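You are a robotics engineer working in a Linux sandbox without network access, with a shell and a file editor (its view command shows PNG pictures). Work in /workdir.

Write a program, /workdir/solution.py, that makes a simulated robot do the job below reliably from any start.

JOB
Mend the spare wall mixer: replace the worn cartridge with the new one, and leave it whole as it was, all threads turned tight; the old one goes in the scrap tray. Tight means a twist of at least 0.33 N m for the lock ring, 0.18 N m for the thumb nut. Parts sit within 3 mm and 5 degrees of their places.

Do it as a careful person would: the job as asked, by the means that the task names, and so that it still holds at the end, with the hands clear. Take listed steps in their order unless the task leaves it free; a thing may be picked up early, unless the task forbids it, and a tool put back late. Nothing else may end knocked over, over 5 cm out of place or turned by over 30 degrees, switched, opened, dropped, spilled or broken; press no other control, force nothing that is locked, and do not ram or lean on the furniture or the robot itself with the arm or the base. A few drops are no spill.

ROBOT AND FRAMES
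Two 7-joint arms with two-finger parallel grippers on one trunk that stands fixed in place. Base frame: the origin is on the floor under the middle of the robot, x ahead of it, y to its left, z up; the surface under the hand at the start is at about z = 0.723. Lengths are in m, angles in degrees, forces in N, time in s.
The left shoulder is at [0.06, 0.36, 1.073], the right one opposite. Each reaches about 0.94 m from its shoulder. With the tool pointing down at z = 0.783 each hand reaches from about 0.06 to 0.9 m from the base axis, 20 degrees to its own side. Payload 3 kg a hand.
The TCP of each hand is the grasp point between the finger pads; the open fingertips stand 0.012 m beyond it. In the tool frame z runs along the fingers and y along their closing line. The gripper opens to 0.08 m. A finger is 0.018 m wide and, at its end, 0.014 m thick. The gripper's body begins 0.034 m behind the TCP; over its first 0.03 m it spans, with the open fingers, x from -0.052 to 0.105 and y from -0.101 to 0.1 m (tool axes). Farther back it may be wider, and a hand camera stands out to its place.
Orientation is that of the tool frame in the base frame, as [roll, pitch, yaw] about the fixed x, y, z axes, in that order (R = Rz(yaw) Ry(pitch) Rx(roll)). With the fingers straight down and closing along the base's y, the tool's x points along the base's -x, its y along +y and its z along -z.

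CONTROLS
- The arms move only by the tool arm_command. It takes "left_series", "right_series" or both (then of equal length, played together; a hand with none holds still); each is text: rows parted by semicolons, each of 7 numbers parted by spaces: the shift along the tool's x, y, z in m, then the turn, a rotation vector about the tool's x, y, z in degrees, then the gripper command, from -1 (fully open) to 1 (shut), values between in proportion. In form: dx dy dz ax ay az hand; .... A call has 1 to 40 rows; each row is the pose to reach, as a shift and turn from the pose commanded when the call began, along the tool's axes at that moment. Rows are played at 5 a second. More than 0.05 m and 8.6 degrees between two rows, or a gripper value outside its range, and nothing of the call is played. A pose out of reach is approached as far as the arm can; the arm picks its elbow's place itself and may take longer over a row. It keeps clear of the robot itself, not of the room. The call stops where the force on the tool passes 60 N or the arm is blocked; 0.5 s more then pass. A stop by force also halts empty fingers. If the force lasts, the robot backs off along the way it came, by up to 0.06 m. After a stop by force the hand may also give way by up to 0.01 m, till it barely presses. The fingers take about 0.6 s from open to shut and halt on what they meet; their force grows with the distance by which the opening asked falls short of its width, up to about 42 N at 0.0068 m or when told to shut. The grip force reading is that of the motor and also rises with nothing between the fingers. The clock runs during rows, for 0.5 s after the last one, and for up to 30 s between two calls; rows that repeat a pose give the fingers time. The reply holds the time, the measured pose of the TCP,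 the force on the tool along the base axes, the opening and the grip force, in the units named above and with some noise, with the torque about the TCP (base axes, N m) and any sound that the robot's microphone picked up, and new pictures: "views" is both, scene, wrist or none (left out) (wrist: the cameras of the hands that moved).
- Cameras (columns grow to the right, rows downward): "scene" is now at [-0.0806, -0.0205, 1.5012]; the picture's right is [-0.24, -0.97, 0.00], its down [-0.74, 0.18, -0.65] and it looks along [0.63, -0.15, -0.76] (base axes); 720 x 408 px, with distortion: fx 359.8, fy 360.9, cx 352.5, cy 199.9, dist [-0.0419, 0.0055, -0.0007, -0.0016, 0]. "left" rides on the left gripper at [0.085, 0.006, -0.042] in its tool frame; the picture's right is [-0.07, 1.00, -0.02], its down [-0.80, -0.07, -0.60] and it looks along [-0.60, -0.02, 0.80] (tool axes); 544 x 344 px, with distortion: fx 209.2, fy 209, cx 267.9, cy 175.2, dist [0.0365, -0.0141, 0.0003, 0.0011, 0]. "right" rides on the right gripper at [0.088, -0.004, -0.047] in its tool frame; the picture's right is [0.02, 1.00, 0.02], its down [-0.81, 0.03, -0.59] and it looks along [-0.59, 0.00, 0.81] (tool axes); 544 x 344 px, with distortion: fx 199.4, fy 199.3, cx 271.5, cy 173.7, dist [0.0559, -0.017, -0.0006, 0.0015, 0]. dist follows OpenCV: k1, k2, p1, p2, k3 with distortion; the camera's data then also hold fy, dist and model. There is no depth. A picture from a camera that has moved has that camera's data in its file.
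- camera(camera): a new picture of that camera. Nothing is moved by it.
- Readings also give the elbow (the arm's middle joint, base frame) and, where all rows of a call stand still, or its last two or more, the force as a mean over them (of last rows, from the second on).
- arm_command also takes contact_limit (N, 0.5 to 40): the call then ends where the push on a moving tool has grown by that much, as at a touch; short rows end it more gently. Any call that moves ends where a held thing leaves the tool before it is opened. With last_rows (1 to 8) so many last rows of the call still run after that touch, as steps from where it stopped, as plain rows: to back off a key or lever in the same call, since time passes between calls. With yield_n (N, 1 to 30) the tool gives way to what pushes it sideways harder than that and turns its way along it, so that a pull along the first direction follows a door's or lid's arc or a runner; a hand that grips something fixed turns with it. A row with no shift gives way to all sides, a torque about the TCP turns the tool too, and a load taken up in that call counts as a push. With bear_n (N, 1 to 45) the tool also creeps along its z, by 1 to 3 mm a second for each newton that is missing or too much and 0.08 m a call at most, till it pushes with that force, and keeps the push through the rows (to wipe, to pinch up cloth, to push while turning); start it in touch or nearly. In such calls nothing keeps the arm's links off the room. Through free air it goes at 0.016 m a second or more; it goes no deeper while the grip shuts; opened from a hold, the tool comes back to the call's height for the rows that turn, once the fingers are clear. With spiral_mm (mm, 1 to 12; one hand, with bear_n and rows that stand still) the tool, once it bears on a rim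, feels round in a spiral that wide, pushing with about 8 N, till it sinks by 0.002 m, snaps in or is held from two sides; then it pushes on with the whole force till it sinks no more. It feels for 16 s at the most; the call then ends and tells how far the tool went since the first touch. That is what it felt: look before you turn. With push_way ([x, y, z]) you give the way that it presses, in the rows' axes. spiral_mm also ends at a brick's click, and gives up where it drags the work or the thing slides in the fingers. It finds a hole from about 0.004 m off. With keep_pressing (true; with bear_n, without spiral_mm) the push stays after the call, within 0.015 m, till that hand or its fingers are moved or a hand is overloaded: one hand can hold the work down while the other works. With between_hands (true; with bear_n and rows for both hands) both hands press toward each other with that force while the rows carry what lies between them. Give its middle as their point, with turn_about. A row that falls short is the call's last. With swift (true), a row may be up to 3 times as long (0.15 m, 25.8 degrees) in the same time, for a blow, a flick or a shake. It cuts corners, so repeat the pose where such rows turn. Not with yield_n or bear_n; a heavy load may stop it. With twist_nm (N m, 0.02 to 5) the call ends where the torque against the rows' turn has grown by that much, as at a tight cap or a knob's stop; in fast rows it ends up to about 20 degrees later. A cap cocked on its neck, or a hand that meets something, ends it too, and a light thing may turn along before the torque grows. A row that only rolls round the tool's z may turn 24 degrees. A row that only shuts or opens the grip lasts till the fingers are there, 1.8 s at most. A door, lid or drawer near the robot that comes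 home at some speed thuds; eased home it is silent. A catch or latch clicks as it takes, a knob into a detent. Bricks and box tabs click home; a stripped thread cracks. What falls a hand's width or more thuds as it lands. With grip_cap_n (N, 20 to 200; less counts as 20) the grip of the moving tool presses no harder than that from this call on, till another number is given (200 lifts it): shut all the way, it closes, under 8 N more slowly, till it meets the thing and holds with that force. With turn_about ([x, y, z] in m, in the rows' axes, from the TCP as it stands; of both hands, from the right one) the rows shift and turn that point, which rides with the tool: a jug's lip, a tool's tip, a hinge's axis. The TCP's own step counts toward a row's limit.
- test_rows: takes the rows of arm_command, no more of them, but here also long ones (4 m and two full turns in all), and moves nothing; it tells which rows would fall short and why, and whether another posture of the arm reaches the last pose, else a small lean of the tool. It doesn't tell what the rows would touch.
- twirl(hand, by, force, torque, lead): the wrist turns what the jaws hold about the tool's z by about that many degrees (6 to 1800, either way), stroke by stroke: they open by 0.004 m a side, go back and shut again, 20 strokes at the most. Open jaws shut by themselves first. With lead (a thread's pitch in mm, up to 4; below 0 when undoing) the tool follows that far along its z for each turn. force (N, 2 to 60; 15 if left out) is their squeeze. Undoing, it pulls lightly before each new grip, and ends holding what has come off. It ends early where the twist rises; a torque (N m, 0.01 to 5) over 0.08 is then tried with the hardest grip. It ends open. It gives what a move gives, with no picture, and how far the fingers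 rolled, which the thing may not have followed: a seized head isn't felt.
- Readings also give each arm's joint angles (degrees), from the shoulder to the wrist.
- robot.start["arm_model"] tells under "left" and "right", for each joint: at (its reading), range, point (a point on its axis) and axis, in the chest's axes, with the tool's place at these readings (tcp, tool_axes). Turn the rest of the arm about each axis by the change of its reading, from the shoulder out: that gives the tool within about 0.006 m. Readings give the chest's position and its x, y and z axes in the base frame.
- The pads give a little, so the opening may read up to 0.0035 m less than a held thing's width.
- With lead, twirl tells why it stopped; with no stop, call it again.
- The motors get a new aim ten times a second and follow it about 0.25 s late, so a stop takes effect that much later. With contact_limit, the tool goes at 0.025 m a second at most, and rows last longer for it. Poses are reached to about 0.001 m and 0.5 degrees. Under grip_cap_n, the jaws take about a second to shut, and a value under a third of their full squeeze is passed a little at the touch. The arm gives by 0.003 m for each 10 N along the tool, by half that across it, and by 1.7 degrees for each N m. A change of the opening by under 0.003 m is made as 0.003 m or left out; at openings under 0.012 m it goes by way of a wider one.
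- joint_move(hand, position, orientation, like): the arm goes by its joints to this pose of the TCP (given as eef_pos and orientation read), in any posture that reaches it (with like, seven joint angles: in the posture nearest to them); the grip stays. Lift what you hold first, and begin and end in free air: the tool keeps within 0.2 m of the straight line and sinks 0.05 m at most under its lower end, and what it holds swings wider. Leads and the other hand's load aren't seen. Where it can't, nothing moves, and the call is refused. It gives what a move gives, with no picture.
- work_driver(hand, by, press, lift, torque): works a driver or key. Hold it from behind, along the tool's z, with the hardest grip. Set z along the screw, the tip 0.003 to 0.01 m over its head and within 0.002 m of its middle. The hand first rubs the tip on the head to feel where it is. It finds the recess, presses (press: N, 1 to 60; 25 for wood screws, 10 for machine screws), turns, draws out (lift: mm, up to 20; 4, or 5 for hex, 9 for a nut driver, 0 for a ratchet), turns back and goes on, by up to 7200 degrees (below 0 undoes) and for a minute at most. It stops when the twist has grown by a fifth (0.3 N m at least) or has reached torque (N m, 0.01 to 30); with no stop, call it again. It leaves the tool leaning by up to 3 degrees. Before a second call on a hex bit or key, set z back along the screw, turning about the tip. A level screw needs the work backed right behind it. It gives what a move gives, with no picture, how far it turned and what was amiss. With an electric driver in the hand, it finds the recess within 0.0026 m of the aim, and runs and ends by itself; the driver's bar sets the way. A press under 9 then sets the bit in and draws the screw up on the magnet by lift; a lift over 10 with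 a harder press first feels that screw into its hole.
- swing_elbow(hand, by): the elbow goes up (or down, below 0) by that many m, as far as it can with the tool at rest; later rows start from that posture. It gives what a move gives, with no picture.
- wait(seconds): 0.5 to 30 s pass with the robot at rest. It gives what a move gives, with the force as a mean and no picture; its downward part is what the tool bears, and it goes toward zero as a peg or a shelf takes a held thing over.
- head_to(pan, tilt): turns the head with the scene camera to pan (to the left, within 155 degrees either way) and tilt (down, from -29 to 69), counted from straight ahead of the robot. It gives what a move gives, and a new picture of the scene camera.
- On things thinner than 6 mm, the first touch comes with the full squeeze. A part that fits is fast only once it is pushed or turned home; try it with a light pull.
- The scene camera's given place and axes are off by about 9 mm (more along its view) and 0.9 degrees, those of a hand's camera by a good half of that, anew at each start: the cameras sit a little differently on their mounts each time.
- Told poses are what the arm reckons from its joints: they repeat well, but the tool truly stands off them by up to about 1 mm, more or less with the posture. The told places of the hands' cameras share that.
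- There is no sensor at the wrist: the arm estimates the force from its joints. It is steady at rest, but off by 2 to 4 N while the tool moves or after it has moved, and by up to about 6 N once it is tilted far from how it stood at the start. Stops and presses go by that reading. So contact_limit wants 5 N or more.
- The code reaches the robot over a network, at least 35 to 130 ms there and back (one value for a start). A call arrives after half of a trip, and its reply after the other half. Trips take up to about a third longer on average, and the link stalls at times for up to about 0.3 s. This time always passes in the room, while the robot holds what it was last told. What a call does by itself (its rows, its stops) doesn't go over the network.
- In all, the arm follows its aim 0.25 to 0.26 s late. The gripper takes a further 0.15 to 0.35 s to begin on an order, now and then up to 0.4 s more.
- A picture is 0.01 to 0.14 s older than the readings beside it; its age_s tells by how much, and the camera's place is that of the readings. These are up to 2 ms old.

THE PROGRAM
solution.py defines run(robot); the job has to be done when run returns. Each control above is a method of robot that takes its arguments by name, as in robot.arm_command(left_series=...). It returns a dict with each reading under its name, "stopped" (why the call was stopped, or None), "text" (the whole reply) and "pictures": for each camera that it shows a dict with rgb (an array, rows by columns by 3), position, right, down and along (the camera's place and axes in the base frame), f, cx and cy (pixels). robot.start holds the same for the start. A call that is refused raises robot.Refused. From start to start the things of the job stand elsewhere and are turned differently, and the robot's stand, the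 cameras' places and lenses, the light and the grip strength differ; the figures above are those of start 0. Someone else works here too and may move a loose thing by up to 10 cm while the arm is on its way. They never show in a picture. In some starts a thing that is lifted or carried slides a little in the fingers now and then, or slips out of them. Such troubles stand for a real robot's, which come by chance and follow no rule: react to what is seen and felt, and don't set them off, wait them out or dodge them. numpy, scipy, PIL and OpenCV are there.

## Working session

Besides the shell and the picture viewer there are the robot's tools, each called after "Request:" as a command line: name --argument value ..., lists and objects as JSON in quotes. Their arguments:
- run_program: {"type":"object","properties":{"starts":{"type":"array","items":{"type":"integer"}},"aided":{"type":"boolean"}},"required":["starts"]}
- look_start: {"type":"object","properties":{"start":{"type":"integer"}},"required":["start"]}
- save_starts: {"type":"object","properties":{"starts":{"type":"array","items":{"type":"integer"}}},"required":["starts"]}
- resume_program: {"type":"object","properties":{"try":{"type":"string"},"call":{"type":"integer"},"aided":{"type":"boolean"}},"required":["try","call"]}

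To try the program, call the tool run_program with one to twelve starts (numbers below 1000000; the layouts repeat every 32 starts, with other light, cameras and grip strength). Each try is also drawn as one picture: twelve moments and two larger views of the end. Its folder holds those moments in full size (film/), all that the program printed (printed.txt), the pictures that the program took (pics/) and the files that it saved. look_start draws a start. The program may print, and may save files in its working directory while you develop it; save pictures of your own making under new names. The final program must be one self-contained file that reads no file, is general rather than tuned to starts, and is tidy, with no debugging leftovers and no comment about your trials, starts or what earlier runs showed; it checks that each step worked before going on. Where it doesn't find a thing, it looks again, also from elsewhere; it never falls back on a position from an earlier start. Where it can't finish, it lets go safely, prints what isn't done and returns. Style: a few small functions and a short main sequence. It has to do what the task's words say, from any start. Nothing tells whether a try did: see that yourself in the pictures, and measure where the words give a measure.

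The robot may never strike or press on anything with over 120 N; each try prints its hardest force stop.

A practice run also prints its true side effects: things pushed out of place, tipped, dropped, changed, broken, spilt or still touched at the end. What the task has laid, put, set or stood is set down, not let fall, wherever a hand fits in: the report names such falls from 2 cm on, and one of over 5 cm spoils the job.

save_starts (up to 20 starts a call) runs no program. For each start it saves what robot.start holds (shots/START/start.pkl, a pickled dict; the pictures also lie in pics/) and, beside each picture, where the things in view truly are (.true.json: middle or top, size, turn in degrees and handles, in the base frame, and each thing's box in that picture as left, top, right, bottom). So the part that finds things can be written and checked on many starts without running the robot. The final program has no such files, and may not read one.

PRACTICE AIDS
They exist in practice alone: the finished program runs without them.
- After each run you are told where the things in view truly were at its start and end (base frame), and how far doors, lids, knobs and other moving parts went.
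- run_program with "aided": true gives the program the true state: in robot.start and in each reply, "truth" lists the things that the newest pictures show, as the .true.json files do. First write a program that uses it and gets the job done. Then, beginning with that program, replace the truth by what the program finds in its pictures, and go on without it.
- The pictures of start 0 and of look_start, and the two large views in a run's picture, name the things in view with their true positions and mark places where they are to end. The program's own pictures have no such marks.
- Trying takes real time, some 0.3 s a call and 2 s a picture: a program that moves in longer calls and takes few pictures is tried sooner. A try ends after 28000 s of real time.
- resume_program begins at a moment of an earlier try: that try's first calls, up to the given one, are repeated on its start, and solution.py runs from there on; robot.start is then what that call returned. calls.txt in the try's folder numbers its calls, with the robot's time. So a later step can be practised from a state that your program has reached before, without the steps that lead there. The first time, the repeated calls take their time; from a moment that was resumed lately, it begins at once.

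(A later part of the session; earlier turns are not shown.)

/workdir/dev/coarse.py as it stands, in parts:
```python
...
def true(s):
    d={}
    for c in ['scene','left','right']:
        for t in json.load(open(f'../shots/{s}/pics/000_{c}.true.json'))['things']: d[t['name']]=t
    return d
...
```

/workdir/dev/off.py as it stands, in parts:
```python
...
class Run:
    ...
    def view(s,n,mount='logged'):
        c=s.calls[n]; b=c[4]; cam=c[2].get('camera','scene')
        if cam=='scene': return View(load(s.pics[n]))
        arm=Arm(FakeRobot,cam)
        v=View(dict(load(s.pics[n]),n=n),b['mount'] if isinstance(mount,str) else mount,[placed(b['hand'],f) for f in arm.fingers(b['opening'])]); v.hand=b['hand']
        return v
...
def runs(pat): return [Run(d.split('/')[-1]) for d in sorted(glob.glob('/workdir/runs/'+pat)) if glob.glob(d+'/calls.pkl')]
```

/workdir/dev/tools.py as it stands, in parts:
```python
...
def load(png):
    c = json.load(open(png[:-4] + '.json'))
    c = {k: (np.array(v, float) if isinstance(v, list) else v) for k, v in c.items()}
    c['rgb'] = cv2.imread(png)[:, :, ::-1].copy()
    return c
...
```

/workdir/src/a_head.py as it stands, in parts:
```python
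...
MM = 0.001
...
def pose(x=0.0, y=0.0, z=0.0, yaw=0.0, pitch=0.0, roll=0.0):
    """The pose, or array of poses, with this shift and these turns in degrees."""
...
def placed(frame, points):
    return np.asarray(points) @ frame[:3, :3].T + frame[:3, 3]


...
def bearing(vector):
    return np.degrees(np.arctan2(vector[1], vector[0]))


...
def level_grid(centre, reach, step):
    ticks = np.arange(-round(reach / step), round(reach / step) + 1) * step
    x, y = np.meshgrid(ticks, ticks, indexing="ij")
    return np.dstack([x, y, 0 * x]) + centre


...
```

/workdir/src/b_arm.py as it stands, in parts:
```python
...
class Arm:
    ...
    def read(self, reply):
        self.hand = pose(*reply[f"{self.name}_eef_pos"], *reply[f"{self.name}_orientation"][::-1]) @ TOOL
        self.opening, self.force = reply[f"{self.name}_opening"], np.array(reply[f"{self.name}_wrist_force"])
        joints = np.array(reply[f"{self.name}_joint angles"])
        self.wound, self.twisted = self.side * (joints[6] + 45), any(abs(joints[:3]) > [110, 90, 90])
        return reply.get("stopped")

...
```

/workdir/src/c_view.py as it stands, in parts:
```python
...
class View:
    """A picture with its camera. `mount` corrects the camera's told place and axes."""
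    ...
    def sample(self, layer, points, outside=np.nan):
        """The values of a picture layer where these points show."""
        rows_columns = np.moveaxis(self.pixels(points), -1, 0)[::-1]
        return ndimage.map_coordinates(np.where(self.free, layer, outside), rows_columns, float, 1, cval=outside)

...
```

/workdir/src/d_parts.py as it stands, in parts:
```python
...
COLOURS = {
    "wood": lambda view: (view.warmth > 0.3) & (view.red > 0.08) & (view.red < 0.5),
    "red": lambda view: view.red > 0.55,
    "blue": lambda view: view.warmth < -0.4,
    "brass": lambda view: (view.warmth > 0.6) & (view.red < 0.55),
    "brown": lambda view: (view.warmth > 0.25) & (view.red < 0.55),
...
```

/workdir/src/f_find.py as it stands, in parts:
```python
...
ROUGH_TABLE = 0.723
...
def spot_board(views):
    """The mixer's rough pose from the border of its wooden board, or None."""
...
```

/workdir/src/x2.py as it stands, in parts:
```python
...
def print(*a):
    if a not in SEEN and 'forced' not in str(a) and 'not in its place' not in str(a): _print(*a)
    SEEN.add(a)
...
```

Request:
save_starts --starts '[97,200,201,202,203,204,205,206,207,208,209,210,211,212,213,214,215,216,217,218]'

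```text
shots/97: start.pkl, pics/000_scene.true.json, pics/000_right.true.json, pics/000_left.true.json
shots/200: start.pkl, pics/000_scene.true.json, pics/000_right.true.json, pics/000_left.true.json
shots/201: start.pkl, pics/000_scene.true.json, pics/000_right.true.json, pics/000_left.true.json
shots/202: start.pkl, pics/000_scene.true.json, pics/000_right.true.json, pics/000_left.true.json
shots/203: start.pkl, pics/000_scene.true.json, pics/000_right.true.json, pics/000_left.true.json
shots/204: start.pkl, pics/000_scene.true.json, pics/000_right.true.json, pics/000_left.true.json
shots/205: start.pkl, pics/000_scene.true.json, pics/000_right.true.json, pics/000_left.true.json
shots/206: start.pkl, pics/000_scene.true.json, pics/000_right.true.json, pics/000_left.true.json
shots/207: start.pkl, pics/000_scene.true.json, pics/000_right.true.json, pics/000_left.true.json
shots/208: start.pkl, pics/000_scene.true.json, pics/000_right.true.json, pics/000_left.true.json
shots/209: start.pkl, pics/000_scene.true.json, pics/000_right.true.json, pics/000_left.true.json
shots/210: start.pkl, pics/000_scene.true.json, pics/000_right.true.json, pics/000_left.true.json
shots/211: start.pkl, pics/000_scene.true.json, pics/000_right.true.json, pics/000_left.true.json
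shots/212: start.pkl, pics/000_scene.true.json, pics/000_right.true.json, pics/000_left.true.json
shots/213: start.pkl, pics/000_scene.true.json, pics/000_right.true.json, pics/000_left.true.json
shots/214: start.pkl, pics/000_scene.true.json, pics/000_right.true.json, pics/000_left.true.json
shots/215: start.pkl, pics/000_scene.true.json, pics/000_right.true.json, pics/000_left.true.json
shots/216: start.pkl, pics/000_scene.true.json, pics/000_right.true.json, pics/000_left.true.json
shots/217: start.pkl, pics/000_scene.true.json, pics/000_right.true.json, pics/000_left.true.json
shots/218: start.pkl, pics/000_scene.true.json, pics/000_right.true.json, pics/000_left.true.json
```

Request:
save_starts --starts '[219,220,221,222,223,224,225,226,227,228,229,230,231,232,233,234,235,236,237,238]'

```text
shots/219: start.pkl, pics/000_scene.true.json, pics/000_right.true.json, pics/000_left.true.json
shots/220: start.pkl, pics/000_scene.true.json, pics/000_right.true.json, pics/000_left.true.json
shots/221: start.pkl, pics/000_scene.true.json, pics/000_right.true.json, pics/000_left.true.json
shots/222: start.pkl, pics/000_scene.true.json, pics/000_right.true.json, pics/000_left.true.json
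shots/223: start.pkl, pics/000_scene.true.json, pics/000_right.true.json, pics/000_left.true.json
shots/224: start.pkl, pics/000_scene.true.json, pics/000_right.true.json, pics/000_left.true.json
shots/225: start.pkl, pics/000_scene.true.json, pics/000_right.true.json, pics/000_left.true.json
shots/226: start.pkl, pics/000_scene.true.json, pics/000_right.true.json, pics/000_left.true.json
shots/227: start.pkl, pics/000_scene.true.json, pics/000_right.true.json, pics/000_left.true.json
shots/228: start.pkl, pics/000_scene.true.json, pics/000_right.true.json, pics/000_left.true.json
shots/229: start.pkl, pics/000_scene.true.json, pics/000_right.true.json, pics/000_left.true.json
shots/230: start.pkl, pics/000_scene.true.json, pics/000_right.true.json, pics/000_left.true.json
shots/231: start.pkl, pics/000_scene.true.json, pics/000_right.true.json, pics/000_left.true.json
shots/232: start.pkl, pics/000_scene.true.json, pics/000_right.true.json, pics/000_left.true.json
shots/233: start.pkl, pics/000_scene.true.json, pics/000_right.true.json, pics/000_left.true.json
shots/234: start.pkl, pics/000_scene.true.json, pics/000_right.true.json, pics/000_left.true.json
shots/235: start.pkl, pics/000_scene.true.json, pics/000_right.true.json, pics/000_left.true.json
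shots/236: start.pkl, pics/000_scene.true.json, pics/000_right.true.json, pics/000_left.true.json
shots/237: start.pkl, pics/000_scene.true.json, pics/000_right.true.json, pics/000_left.true.json
shots/238: start.pkl, pics/000_scene.true.json, pics/000_right.true.json, pics/000_left.true.json
```

Request:
save_starts --starts '[239,240,241,242,243,244,245,246,247,248,249,250,251,252,253,254,255,256,257,258]'

```text
shots/239: start.pkl, pics/000_scene.true.json, pics/000_right.true.json, pics/000_left.true.json
shots/240: start.pkl, pics/000_scene.true.json, pics/000_right.true.json, pics/000_left.true.json
shots/241: start.pkl, pics/000_scene.true.json, pics/000_right.true.json, pics/000_left.true.json
shots/242: start.pkl, pics/000_scene.true.json, pics/000_right.true.json, pics/000_left.true.json
shots/243: start.pkl, pics/000_scene.true.json, pics/000_right.true.json, pics/000_left.true.json
shots/244: start.pkl, pics/000_scene.true.json, pics/000_right.true.json, pics/000_left.true.json
shots/245: start.pkl, pics/000_scene.true.json, pics/000_right.true.json, pics/000_left.true.json
shots/246: start.pkl, pics/000_scene.true.json, pics/000_right.true.json, pics/000_left.true.json
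shots/247: start.pkl, pics/000_scene.true.json, pics/000_right.true.json, pics/000_left.true.json
shots/248: start.pkl, pics/000_scene.true.json, pics/000_right.true.json, pics/000_left.true.json
shots/249: start.pkl, pics/000_scene.true.json, pics/000_right.true.json, pics/000_left.true.json
shots/250: start.pkl, pics/000_scene.true.json, pics/000_right.true.json, pics/000_left.true.json
shots/251: start.pkl, pics/000_scene.true.json, pics/000_right.true.json, pics/000_left.true.json
shots/252: start.pkl, pics/000_scene.true.json, pics/000_right.true.json, pics/000_left.true.json
shots/253: start.pkl, pics/000_scene.true.json, pics/000_right.true.json, pics/000_left.true.json
shots/254: start.pkl, pics/000_scene.true.json, pics/000_right.true.json, pics/000_left.true.json
shots/255: start.pkl, pics/000_scene.true.json, pics/000_right.true.json, pics/000_left.true.json
shots/256: start.pkl, pics/000_scene.true.json, pics/000_right.true.json, pics/000_left.true.json
shots/257: start.pkl, pics/000_scene.true.json, pics/000_right.true.json, pics/000_left.true.json
shots/258: start.pkl, pics/000_scene.true.json, pics/000_right.true.json, pics/000_left.true.json
```

Request:
save_starts --starts '[259,260,261,262,263,264,265,266,267,268,269,270,271,272,273,274,275,276,277,278]'

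```text
shots/259: start.pkl, pics/000_scene.true.json, pics/000_right.true.json, pics/000_left.true.json
shots/260: start.pkl, pics/000_scene.true.json, pics/000_right.true.json, pics/000_left.true.json
shots/261: start.pkl, pics/000_scene.true.json, pics/000_right.true.json, pics/000_left.true.json
shots/262: start.pkl, pics/000_scene.true.json, pics/000_right.true.json, pics/000_left.true.json
shots/263: start.pkl, pics/000_scene.true.json, pics/000_right.true.json, pics/000_left.true.json
shots/264: start.pkl, pics/000_scene.true.json, pics/000_right.true.json, pics/000_left.true.json
shots/265: start.pkl, pics/000_scene.true.json, pics/000_right.true.json, pics/000_left.true.json
shots/266: start.pkl, pics/000_scene.true.json, pics/000_right.true.json, pics/000_left.true.json
shots/267: start.pkl, pics/000_scene.true.json, pics/000_right.true.json, pics/000_left.true.json
shots/268: start.pkl, pics/000_scene.true.json, pics/000_right.true.json, pics/000_left.true.json
shots/269: start.pkl, pics/000_scene.true.json, pics/000_right.true.json, pics/000_left.true.json
shots/270: start.pkl, pics/000_scene.true.json, pics/000_right.true.json, pics/000_left.true.json
shots/271: start.pkl, pics/000_scene.true.json, pics/000_right.true.json, pics/000_left.true.json
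shots/272: start.pkl, pics/000_scene.true.json, pics/000_right.true.json, pics/000_left.true.json
shots/273: start.pkl, pics/000_scene.true.json, pics/000_right.true.json, pics/000_left.true.json
shots/274: start.pkl, pics/000_scene.true.json, pics/000_right.true.json, pics/000_left.true.json
shots/275: start.pkl, pics/000_scene.true.json, pics/000_right.true.json, pics/000_left.true.json
shots/276: start.pkl, pics/000_scene.true.json, pics/000_right.true.json, pics/000_left.true.json
shots/277: start.pkl, pics/000_scene.true.json, pics/000_right.true.json, pics/000_left.true.json
shots/278: start.pkl, pics/000_scene.true.json, pics/000_right.true.json, pics/000_left.true.json
```

```bash
cd /workdir/dev; cat > t_sb.py <<'EOF'
exec(open('/workdir/dev/off.py').read())
import json,warnings; warnings.simplefilter('ignore')
ims=[]; rows=[]
for s in sorted(int(d.split('/')[-1]) for d in glob.glob('/workdir/shots/*')):
    st=pickle.load(open(f'/workdir/shots/{s}/start.pkl','rb'))
    T={}
    for f in glob.glob(f'/workdir/shots/{s}/pics/*.true.json'):
        j=json.load(open(f))
        for t in (j if isinstance(j,list) else j.get('things',[])): T[t['name']]=t
    views=[View(p) for p in st['pictures'].values()]
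    m=spot_board(views)
    c=T.get('thumb nut',T.get('cover sleeve'))['centre']; yaw=T['mixer lever']['yaw']+90
    M=pose(*c[:2],c[2]-0.14,yaw)
    P=placed(M,[[x,y,0.016] for x in(-0.04,-0.03) for y in np.linspace(-.1,.1,10)])
    wv=[np.nanmedian(v.sample(v.warmth,P)) for v in views]; rv=[np.nanmedian(v.sample(v.red,P)) for v in views]
    rows.append(wv+rv)
    e=None if m is None else np.r_[(m[:2,3]-c[:2])*1000,bearing(m[:,0])-yaw]
    if e is None or abs(e).max()>15: print(s,e,np.array(wv),np.array(rv))
    if s>31 and len(ims)<48: ims.append(cv2.resize(st['pictures']['scene']['rgb'],(216,122),interpolation=cv2.INTER_AREA))
rows=np.array(rows); print(len(rows)); print(np.nanpercentile(rows,[0,5,50,95,100],axis=0))
cv2.imwrite('m1.png',np.vstack([np.hstack(ims[k:k+6]) for k in range(0,48,6)])[...,::-1])
EOF
python3 t_sb.py
```

```text
97 [-391.  112.    9.] [0.83 0.71 0.59] [0.29 0.29 0.22]
235 [-26.  -9.   0.] [0.5  0.54 0.64] [0.22 0.22 0.27]
276 [ -5. -16.   2.] [0.51 0.62 0.63] [0.2  0.21 0.2 ]
112
[[-0.02  0.38  0.44 -0.02  0.16  0.18]
 [ 0.3   0.44  0.5   0.12  0.18  0.19]
 [ 0.54  0.55  0.6   0.21  0.21  0.23]
 [ 0.65  0.68  0.71  0.27  0.27  0.28]
 [ 0.83  0.74  0.75  0.3   0.31  0.32]]
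```

View /workdir/dev/m1.png

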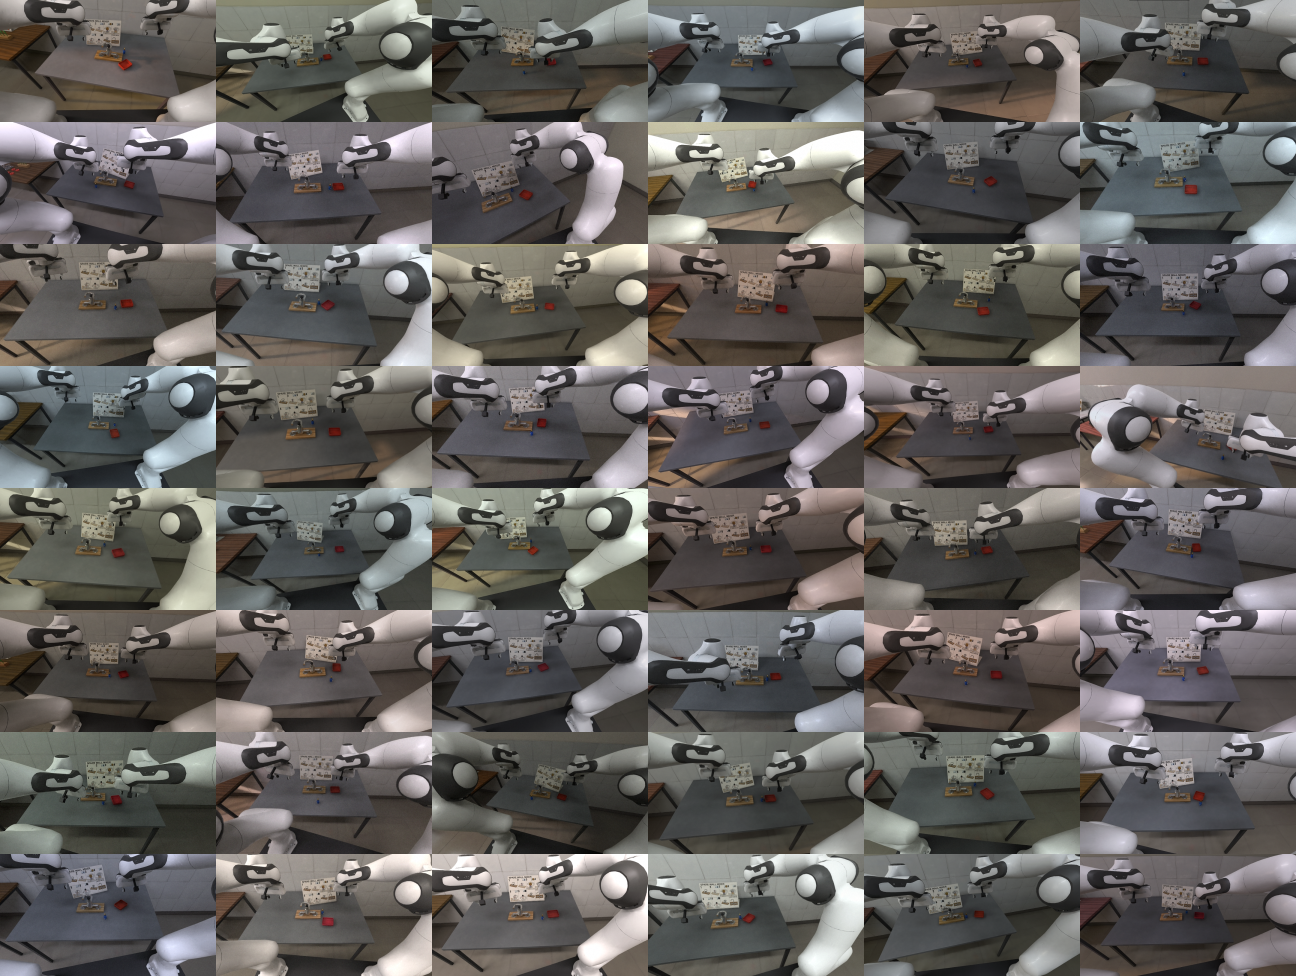

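```bash
cd /workdir/dev; cat > t_sb2.py <<'EOF'
exec(open('/workdir/dev/off.py').read())
import json,warnings; warnings.simplefilter('ignore')
def scores(views):
    step = 5 * MM
    grid = level_grid([0.6, 0, ROUGH_TABLE + 15 * MM], 0.7, step)
    seen = np.array([view.sample(COLOURS["wood"](view), grid) for view in views])
    wood = np.nansum(seen, 0) / np.maximum(np.isfinite(seen).sum(0), 1)
    out=[]
    for yaw in range(-60, 61, 3):
        beyond = abs(placed(pose(yaw=-yaw), level_grid(0, 0.18, step)))[..., :2] - [0.06, 0.136]
        outside = beyond.max(2)
        inner, outer = (-0.025 < outside) & (outside < 0), (0.005 < outside) & (outside < 0.03)
        s=[]
        for k in (0,1):
            m=beyond.argmax(2)==k
            s.append(cv2.filter2D(wood, -1, inner*m / (inner*m).sum() - outer*m / (outer*m).sum(), borderType=cv2.BORDER_CONSTANT))
        old=cv2.filter2D(wood, -1, inner / inner.sum() - outer / outer.sum(), borderType=cv2.BORDER_CONSTANT)
        out.append([old,np.sqrt(s[0].clip(0)*s[1].clip(0))])
    return grid,np.array(out)
def ev(views,c,yaw):
    grid,S=scores(views); near=norm(grid[...,:2]-c[:2],axis=2)<0.15; r=[]
    for k in (0,1):
        s=S[:,k]; i=np.unravel_index((s*near).argmax(),s.shape)
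        r+=[s[i],(s*~near).max(),(s*(~near&(grid[...,0]>0.45))).max(),norm(grid[i[1:]][:2]-c[:2])*1000,abs(i[0]*3-60-yaw)]
    return r
rows=[];rows1=[]
for s in sorted(int(d.split('/')[-1]) for d in glob.glob('/workdir/shots/*')):
    st=pickle.load(open(f'/workdir/shots/{s}/start.pkl','rb'))
    T={}
    for f in glob.glob(f'/workdir/shots/{s}/pics/*.true.json'):
        j=json.load(open(f))
        for t in (j if isinstance(j,list) else j.get('things',[])): T[t['name']]=t
    c=np.array(T.get('thumb nut',T.get('cover sleeve'))['centre']); yaw=T['mixer lever']['yaw']+90
    rows.append(ev([View(p) for p in st['pictures'].values()],c,yaw)); rows1.append(ev([View(st['pictures']['scene'])],c,yaw))
    if s in(97,235,276): print(s,np.array(rows[-1]))
print(np.percentile(rows,[0,5,50,95,100],axis=0)); print('scene only'); print(np.percentile(rows1,[0,5,50,95,100],axis=0))
rows=[];rows1=[]
for R in runs('027*')+runs('030*')+runs('036*'):
    if '97' in R.name: continue
    M=R.calls[60][4]['mixer']; ns=[n for n in sorted(R.pics) if n>0][:3]
    vs=[R.view(n,None) for n in ns]
    rows.append(ev(vs[:1],M[:3,3],bearing(M[:,0]))); rows1.append(ev(vs[1:],M[:3,3],bearing(M[:,0])))
print('top'); print(np.percentile(rows,[0,5,50,95,100],axis=0)); print('two'); print(np.percentile(rows1,[0,5,50,95,100],axis=0))
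EOF
python3 t_sb2.py
```

```text
97 [ 0.54  0.64  0.18 12.04  3.    0.56  0.49  0.15 12.04  3.  ]
235 [ 0.43  0.16  0.16 27.51  0.    0.43  0.16  0.16 27.51  0.  ]
276 [ 0.67  0.26  0.26 16.76  2.    0.67  0.17  0.17 12.08  2.  ]
[[ 0.41  0.14  0.14  0.    0.    0.41  0.12  0.12  0.    0.  ]
 [ 0.5   0.16  0.16  1.41  0.    0.51  0.15  0.14  1.41  0.  ]
 [ 0.64  0.23  0.23  7.21  1.    0.65  0.17  0.17  7.07  1.  ]
 [ 0.76  0.45  0.27 13.6   3.    0.76  0.4   0.2  12.67  3.  ]
 [ 0.8   0.64  0.36 27.51  4.    0.84  0.56  0.38 27.51  5.  ]]
scene only
[[ 0.47  0.19  0.19  0.    0.    0.5   0.19  0.19  0.    0.  ]
 [ 0.52  0.22  0.22  2.92  0.    0.55  0.2   0.2   2.92  0.  ]
 [ 0.7   0.27  0.26 17.01  1.    0.72  0.23  0.23 17.46  1.  ]
 [ 0.77  0.47  0.31 38.13  2.    0.79  0.39  0.26 38.13  3.  ]
 [ 0.78  0.68  0.38 50.8   3.    0.82  0.59  0.35 50.8   3.  ]]
top
[[ 0.61  0.31  0.31  0.64  0.01  0.58  0.31  0.31  0.64  0.01]
 [ 0.65  0.33  0.33  1.51  0.05  0.61  0.31  0.31  1.94  0.05]
 [ 0.79  0.36  0.36  6.17  0.59  0.8   0.33  0.33  6.31  0.61]
 [ 0.86  0.39  0.39 12.63  1.82  0.88  0.38  0.38 14.04  1.78]
 [ 0.87  0.4   0.4  14.47  2.08  0.9   0.39  0.39 16.22  3.42]]
two
[[ 0.52  0.22  0.22  0.64  0.01  0.46  0.17  0.17  0.64  0.01]
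 [ 0.58  0.22  0.22  1.62  0.05  0.54  0.19  0.19  1.62  0.05]
 [ 0.72  0.25  0.25  5.78  0.59  0.74  0.24  0.24  5.54  0.59]
 [ 0.8   0.31  0.31 12.41  1.82  0.84  0.32  0.32 11.84  1.78]
 [ 0.82  0.32  0.32 13.09  2.08  0.86  0.32  0.32 16.43  2.07]]
```

```bash
cd /workdir; W=170 dev/lg 036_start106 380 1002 | grep -E "\*\*|!!|MEASURED (lever|new)|twirl.*rose|passed|force" | grep -v "'by': -\|240.0 $" | cut -c1-190 | head -50
```

```text
 383 822.3 measure -> MEASURED new cartridge [-0. -0.3 69.3 -1.1 0. -0.3] tilt 0 TRUE@383 [-1.3 -0.9 68.1] yaw -0 tilt 0 
 434 964.7 . twirl {'force': 40, 'by': 240, 'lead': 1.5, 'torque': 0.5} z 118.2 open 72.2 F [0.3, 1.1, -1.3] 11.0 the twist at the wrist rose to the torque asked for
 437 972.9 . twirl {'force': 40, 'by': 30, 'lead': 1.5, 'torque': 0.5} z 118.7 open 70.6 F [-0.6, 0.6, -0.2] 30.0 
 439 986.6 . twirl {'force': 40, 'by': 30, 'lead': 1.5, 'torque': 0.5} z 118.5 open 70.6 F [-0.9, 0.9, -2.7] 1.0 the twist at the wrist rose to the torque asked for
 441 1002.0 . twirl {'force': 40, 'by': 30, 'lead': 1.5, 'torque': 0.5} z 118.2 open 70.1 F [0.8, 1.9, -1.6] 30.0 
 445 1017.2 . twirl {'force': 40, 'by': 30, 'lead': 1.5, 'torque': 0.5} z 118.1 open 70.1 F [0.1, 0.8, -2.3] 0.0 the twist at the wrist rose to the torque asked for
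 508 1130.7 measure -> MEASURED lever [-59.9 239.5 -0.5 -0.2 0. 0. ] tilt 0 TRUE@508 [-98. 239.1 0.3] yaw -0 tilt 0 (5s)
 537 1182.0 measure -> MEASURED lever [0.9 -1. 116.3 -4.4 -2.9 -2.4] tilt 4 TRUE@537 [-38.1 1.4 112.2] yaw -4 tilt 3 (8s)
 590 1341.1 . twirl {'force': 40, 'by': 240, 'lead': 1.0, 'torque': 0.3} z 157.7 open 39.8 F [1.6, 1.6, -1.6] 166.0 the twist at the wrist rose to the torque asked for
 592 1357.0 . twirl {'force': 40, 'by': 30, 'lead': 1.0, 'torque': 0.3} z 158.0 open 40.5 F [0.8, 2.0, -1.3] 0.0 the twist at the wrist rose to the torque asked for
 594 1370.0 . twirl {'force': 40, 'by': 30, 'lead': 1.0, 'torque': 0.3} z 158.0 open 39.3 F [1.5, 0.3, -1.8] 1.0 the twist at the wrist rose to the torque asked for
 626 1425.6 measure -> MEASURED lever [0.5 -0. 114.8 -4.4 1.1 -0.2] tilt 1 TRUE@626 [-37.3 1.7 116.4] yaw -4 tilt 0 (6s)
 692 1636.4 measure -> MEASURED lever [0.7 -1. 115.8 -4.7 0.2 -2.2] tilt 2 TRUE@692 [-37.3 1.7 116.4] yaw -4 tilt 0 (8s)
 718 1688.7 measure -> MEASURED lever [-60.2 239.7 -0.6 0.3 0. 0. ] tilt 0 TRUE@718 [-98.1 239.2 0.4] yaw 1 tilt 0 (5s)
 820 1953.5 measure -> MEASURED new cartridge [0.1 -0.1 69.6 -5.2 0.3 -0.2] tilt 0 TRUE@820 [-1.2 -0.7 68.4] yaw -3 tilt 0 (3s)
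 856 1997.2 . {} z 128.7 open 9.7 F [-5.7, 2.0, 4.2] the force on the tool passed its limit at 60 N (the readings are from after the stop); 
 869 2016.9 measure -> MEASURED new cartridge [0.5 -0.1 69.2 -1.5 0.2 -0.2] tilt 0 TRUE@869 [-0.9 -0.1 68.1] yaw -0 tilt 0 
 923 2163.4 . twirl {'force': 40, 'by': 240, 'lead': 1.5, 'torque': 0.5} z 122.9 open 18.1 F [-2.8, -0.9, -1.6] 21.0 the grip shut on nothing
 926 2166.8 !! fit the left arm falls short
 992 2400.2 . twirl {'force': 40, 'by': 240, 'lead': 1.5, 'torque': 0.5} z 117.8 open 70.1 F [0.3, 0.7, -0.7] 11.0 the twist at the wrist rose to the torque asked for
 994 2414.6 . twirl {'force': 40, 'by': 30, 'lead': 1.5, 'torque': 0.5} z 117.8 open 72.2 F [2.3, 1.9, -2.9] 17.0 the twist at the wrist rose to the torque asked for
 996 2429.1 . twirl {'force': 40, 'by': 30, 'lead': 1.5, 'torque': 0.5} z 117.9 open 71.8 F [0.7, 0.7, 0.7] 11.0 the twist at the wrist rose to the torque asked for
```

```bash
cd /workdir; W=230 dev/lg 036_start106 895 975 | grep -v "FIT.*x3" | sed -e "s/'force': 40, //; s/the twist at the wrist //" | cut -c1-220; python3 - <<'EOF'
import pickle,glob,numpy as np
out={True:[],False:[]}
for d in sorted(glob.glob('/workdir/runs/0[23][0-7]*')):
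    if d.split('/')[-1]<'026': continue
    try: C=pickle.load(open(d+'/calls.pkl','rb'))
    except: continue
    tot={True:0,False:0}; done=set()
    for c in C:
        if c[1]=='twirl' and c[2]['by']>0:
            ring=c[2]['lead']==1.5; tot[ring]+=c[3]['fingers rolled']
            if c[3].get('stopped') and ring not in done: done.add(ring); out[ring].append((round(c[4]['unit']*1000,2),int(tot[ring])))
print(sorted(out[True])); print(sorted(out[False]))
EOF
```

```text
 895 2068.3 . {7} z 116.4 open 46.3 F [-0.1, 1.5, 0.0] TOUCH
 897 2070.7 . {6} z 116.5 open 56.3 F [0.0, 1.4, -0.1] TOUCH
 899 2072.3 push 116.5 -1,2,5 | 116.5 -0,2,-1
 903 2083.6 . twirl {'by': 240, 'lead': 1.5, 'torque': 0.5} z 117.5 open 70.1 F [-1.8, 2.5, -1.1] 240.0 
 908 2101.8 . twirl {'by': 240, 'lead': 1.5, 'torque': 0.5} z 117.6 open 70.1 F [0.3, 1.2, -0.9] 240.0 
 913 2119.9 . twirl {'by': 240, 'lead': 1.5, 'torque': 0.5} z 117.0 open 70.1 F [1.3, 0.4, -0.6] 240.0 
 918 2138.5 . twirl {'by': 240, 'lead': 1.5, 'torque': 0.5} z 117.1 open 70.1 F [-0.4, -0.1, -0.9] 240.0 
 923 2163.4 . twirl {'by': 240, 'lead': 1.5, 'torque': 0.5} z 122.9 open 18.1 F [-2.8, -0.9, -1.6] 21.0 the grip shut on nothing
 926 2166.8 !! fit the left arm falls short
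 928 2169.2 . {6} z 122.5 open 28.0 F [0.3, -0.4, -0.9] TOUCH
 932 2174.6 fit lock ring
 939 2186.8 measure -> MEASURED lock ring [-0.2 0.3 80.4 -0. 0.8 0.6] tilt 1 TRUE@939 [0.2 -0.2 81.4] yaw 60 tilt 0 
 939 2186.8 choose_grip -> left [0. -0. 117.7 0. 0. 0. ] w 46.5 
 943 2192.2 . {10} z 117.8 open 66.6 F [0.8, 0.9, 1.2] 
 947 2196.1 grasp -> opening 46.2 
 948 2197.6 . {10} z 117.7 open 46.2 F [0.8, 1.4, -2.1] TOUCH
 950 2228.4 . twirl {'by': -360, 'torque': 0.9} z 119.5 open 70.1 F [-1.6, 0.4, -0.1] -360.0 
 955 2233.8 . {10} z 117.2 open 46.2 F [-0.2, 0.8, -0.4] TOUCH
 957 2290.3 . twirl {'by': -720, 'torque': 0.9} z 120.6 open 70.1 F [0.4, -0.4, -1.6] -720.0 
 962 2295.6 . {10} z 123.2 open 46.3 F [-0.8, 0.5, -4.2] 
 963 2299.6 . {25} z 187.6 open 46.3 F [0.2, 0.4, -4.1] 
 963 2299.6 insert lock ring
 965 2300.5 fit_mixer -> True [642.96, 295.08, 720.23, 8.44] s 1.126 mount [-4.7 6.6 6.8 -8. 1. -0.4] 
 965 2300.5 FIT lock ring x1 0.67 at [-1.9 -0.3 165.5 -0.1 0.5 -0.2] tilt 1 TRUE@965 [-0.1 -1.1 165.8] yaw 61 tilt 0 
 969 2311.1 . {7} z 117.8 open 46.3 F [0.7, 1.2, -0.5] TOUCH
 971 2313.8 . {6} z 115.8 open 56.3 F [-0.2, 1.0, -0.9] TOUCH
 974 2316.3 push 115.8 1,2,2 | 115.8 -3,2,9 | 115.8 1,1,-1
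[(np.float64(0.98), 911), (np.float64(0.99), 1137), (np.float64(0.99), 1289), (np.float64(0.99), 1314), (np.float64(1.01), 886), (np.float64(1.01), 886), (np.float64(1.01), 1001), (np.float64(1.01), 1001), (np.float64(1.01), 1022), (np.float64(1.01), 1022), (np.float64(1.01), 1072), (np.float64(1.01), 1241), (np.float64(1.01), 1461), (np.float64(1.02), 1201), (np.float64(1.02), 1248), (np.float64(1.03), 971), (np.float64(1.03), 1049), (np.float64(1.03), 1119), (np.float64(1.03), 1127), (np.float64(1.03), 1263), (np.float64(1.04), 897), (np.float64(1.06), 1136), (np.float64(1.06), 1144), (np.float64(1.07), 1074), (np.float64(1.09), 1071), (np.float64(1.09), 1078), (np.float64(1.09), 1288), (np.float64(1.09), 1314), (1.1, 41), (np.float64(1.1), 971), (np.float64(1.1), 971), (np.float64(1.1), 1024), (np.float64(1.1), 1024), (np.float64(1.1), 1046), (np.float64(1.1), 1071), (np.float64(1.1), 1218), (np.float64(1.1), 1221), (np.float64(1.1), 1221), (np.float64(1.12), 971), (np.float64(1.13), 886), (np.float64(1.13), 971), (np.float64(1.13), 1151), (np.float64(1.13), 1152), (np.float64(1.13), 1152), (np.float64(1.13), 1231), (np.float64(1.14), 1231)]
[(np.float64(0.98), 1242), (np.float64(0.99), 1222), (np.float64(0.99), 1238), (np.float64(0.99), 1766), (np.float64(1.01), 1241), (np.float64(1.01), 1278), (np.float64(1.01), 1283), (np.float64(1.01), 1287), (np.float64(1.01), 1301), (np.float64(1.01), 1340), (np.float64(1.01), 1529), (np.float64(1.01), 1529), (np.float64(1.01), 1722), (np.float64(1.02), 1448), (np.float64(1.02), 1529), (np.float64(1.03), 1471), (np.float64(1.03), 1471), (np.float64(1.03), 1540), (np.float64(1.03), 1576), (np.float64(1.03), 1590), (np.float64(1.04), 1562), (np.float64(1.06), 1377), (np.float64(1.06), 1481), (np.float64(1.07), 1782), (np.float64(1.09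), 1242), (np.float64(1.09), 1248), (np.float64(1.09), 1691), (np.float64(1.09), 1697), (1.1, 22), (np.float64(1.1), 1248), (np.float64(1.1), 1340), (np.float64(1.1), 1340), (np.float64(1.1), 1472), (np.float64(1.1), 1472), (np.float64(1.1), 1504), (np.float64(1.1), 1527), (np.float64(1.1), 1543), (np.float64(1.12), 1365), (np.float64(1.13), 1366), (np.float64(1.13), 1502), (np.float64(1.13), 1617), (np.float64(1.13), 1620), (np.float64(1.13), 1621), (np.float64(1.14), 1461)]
```

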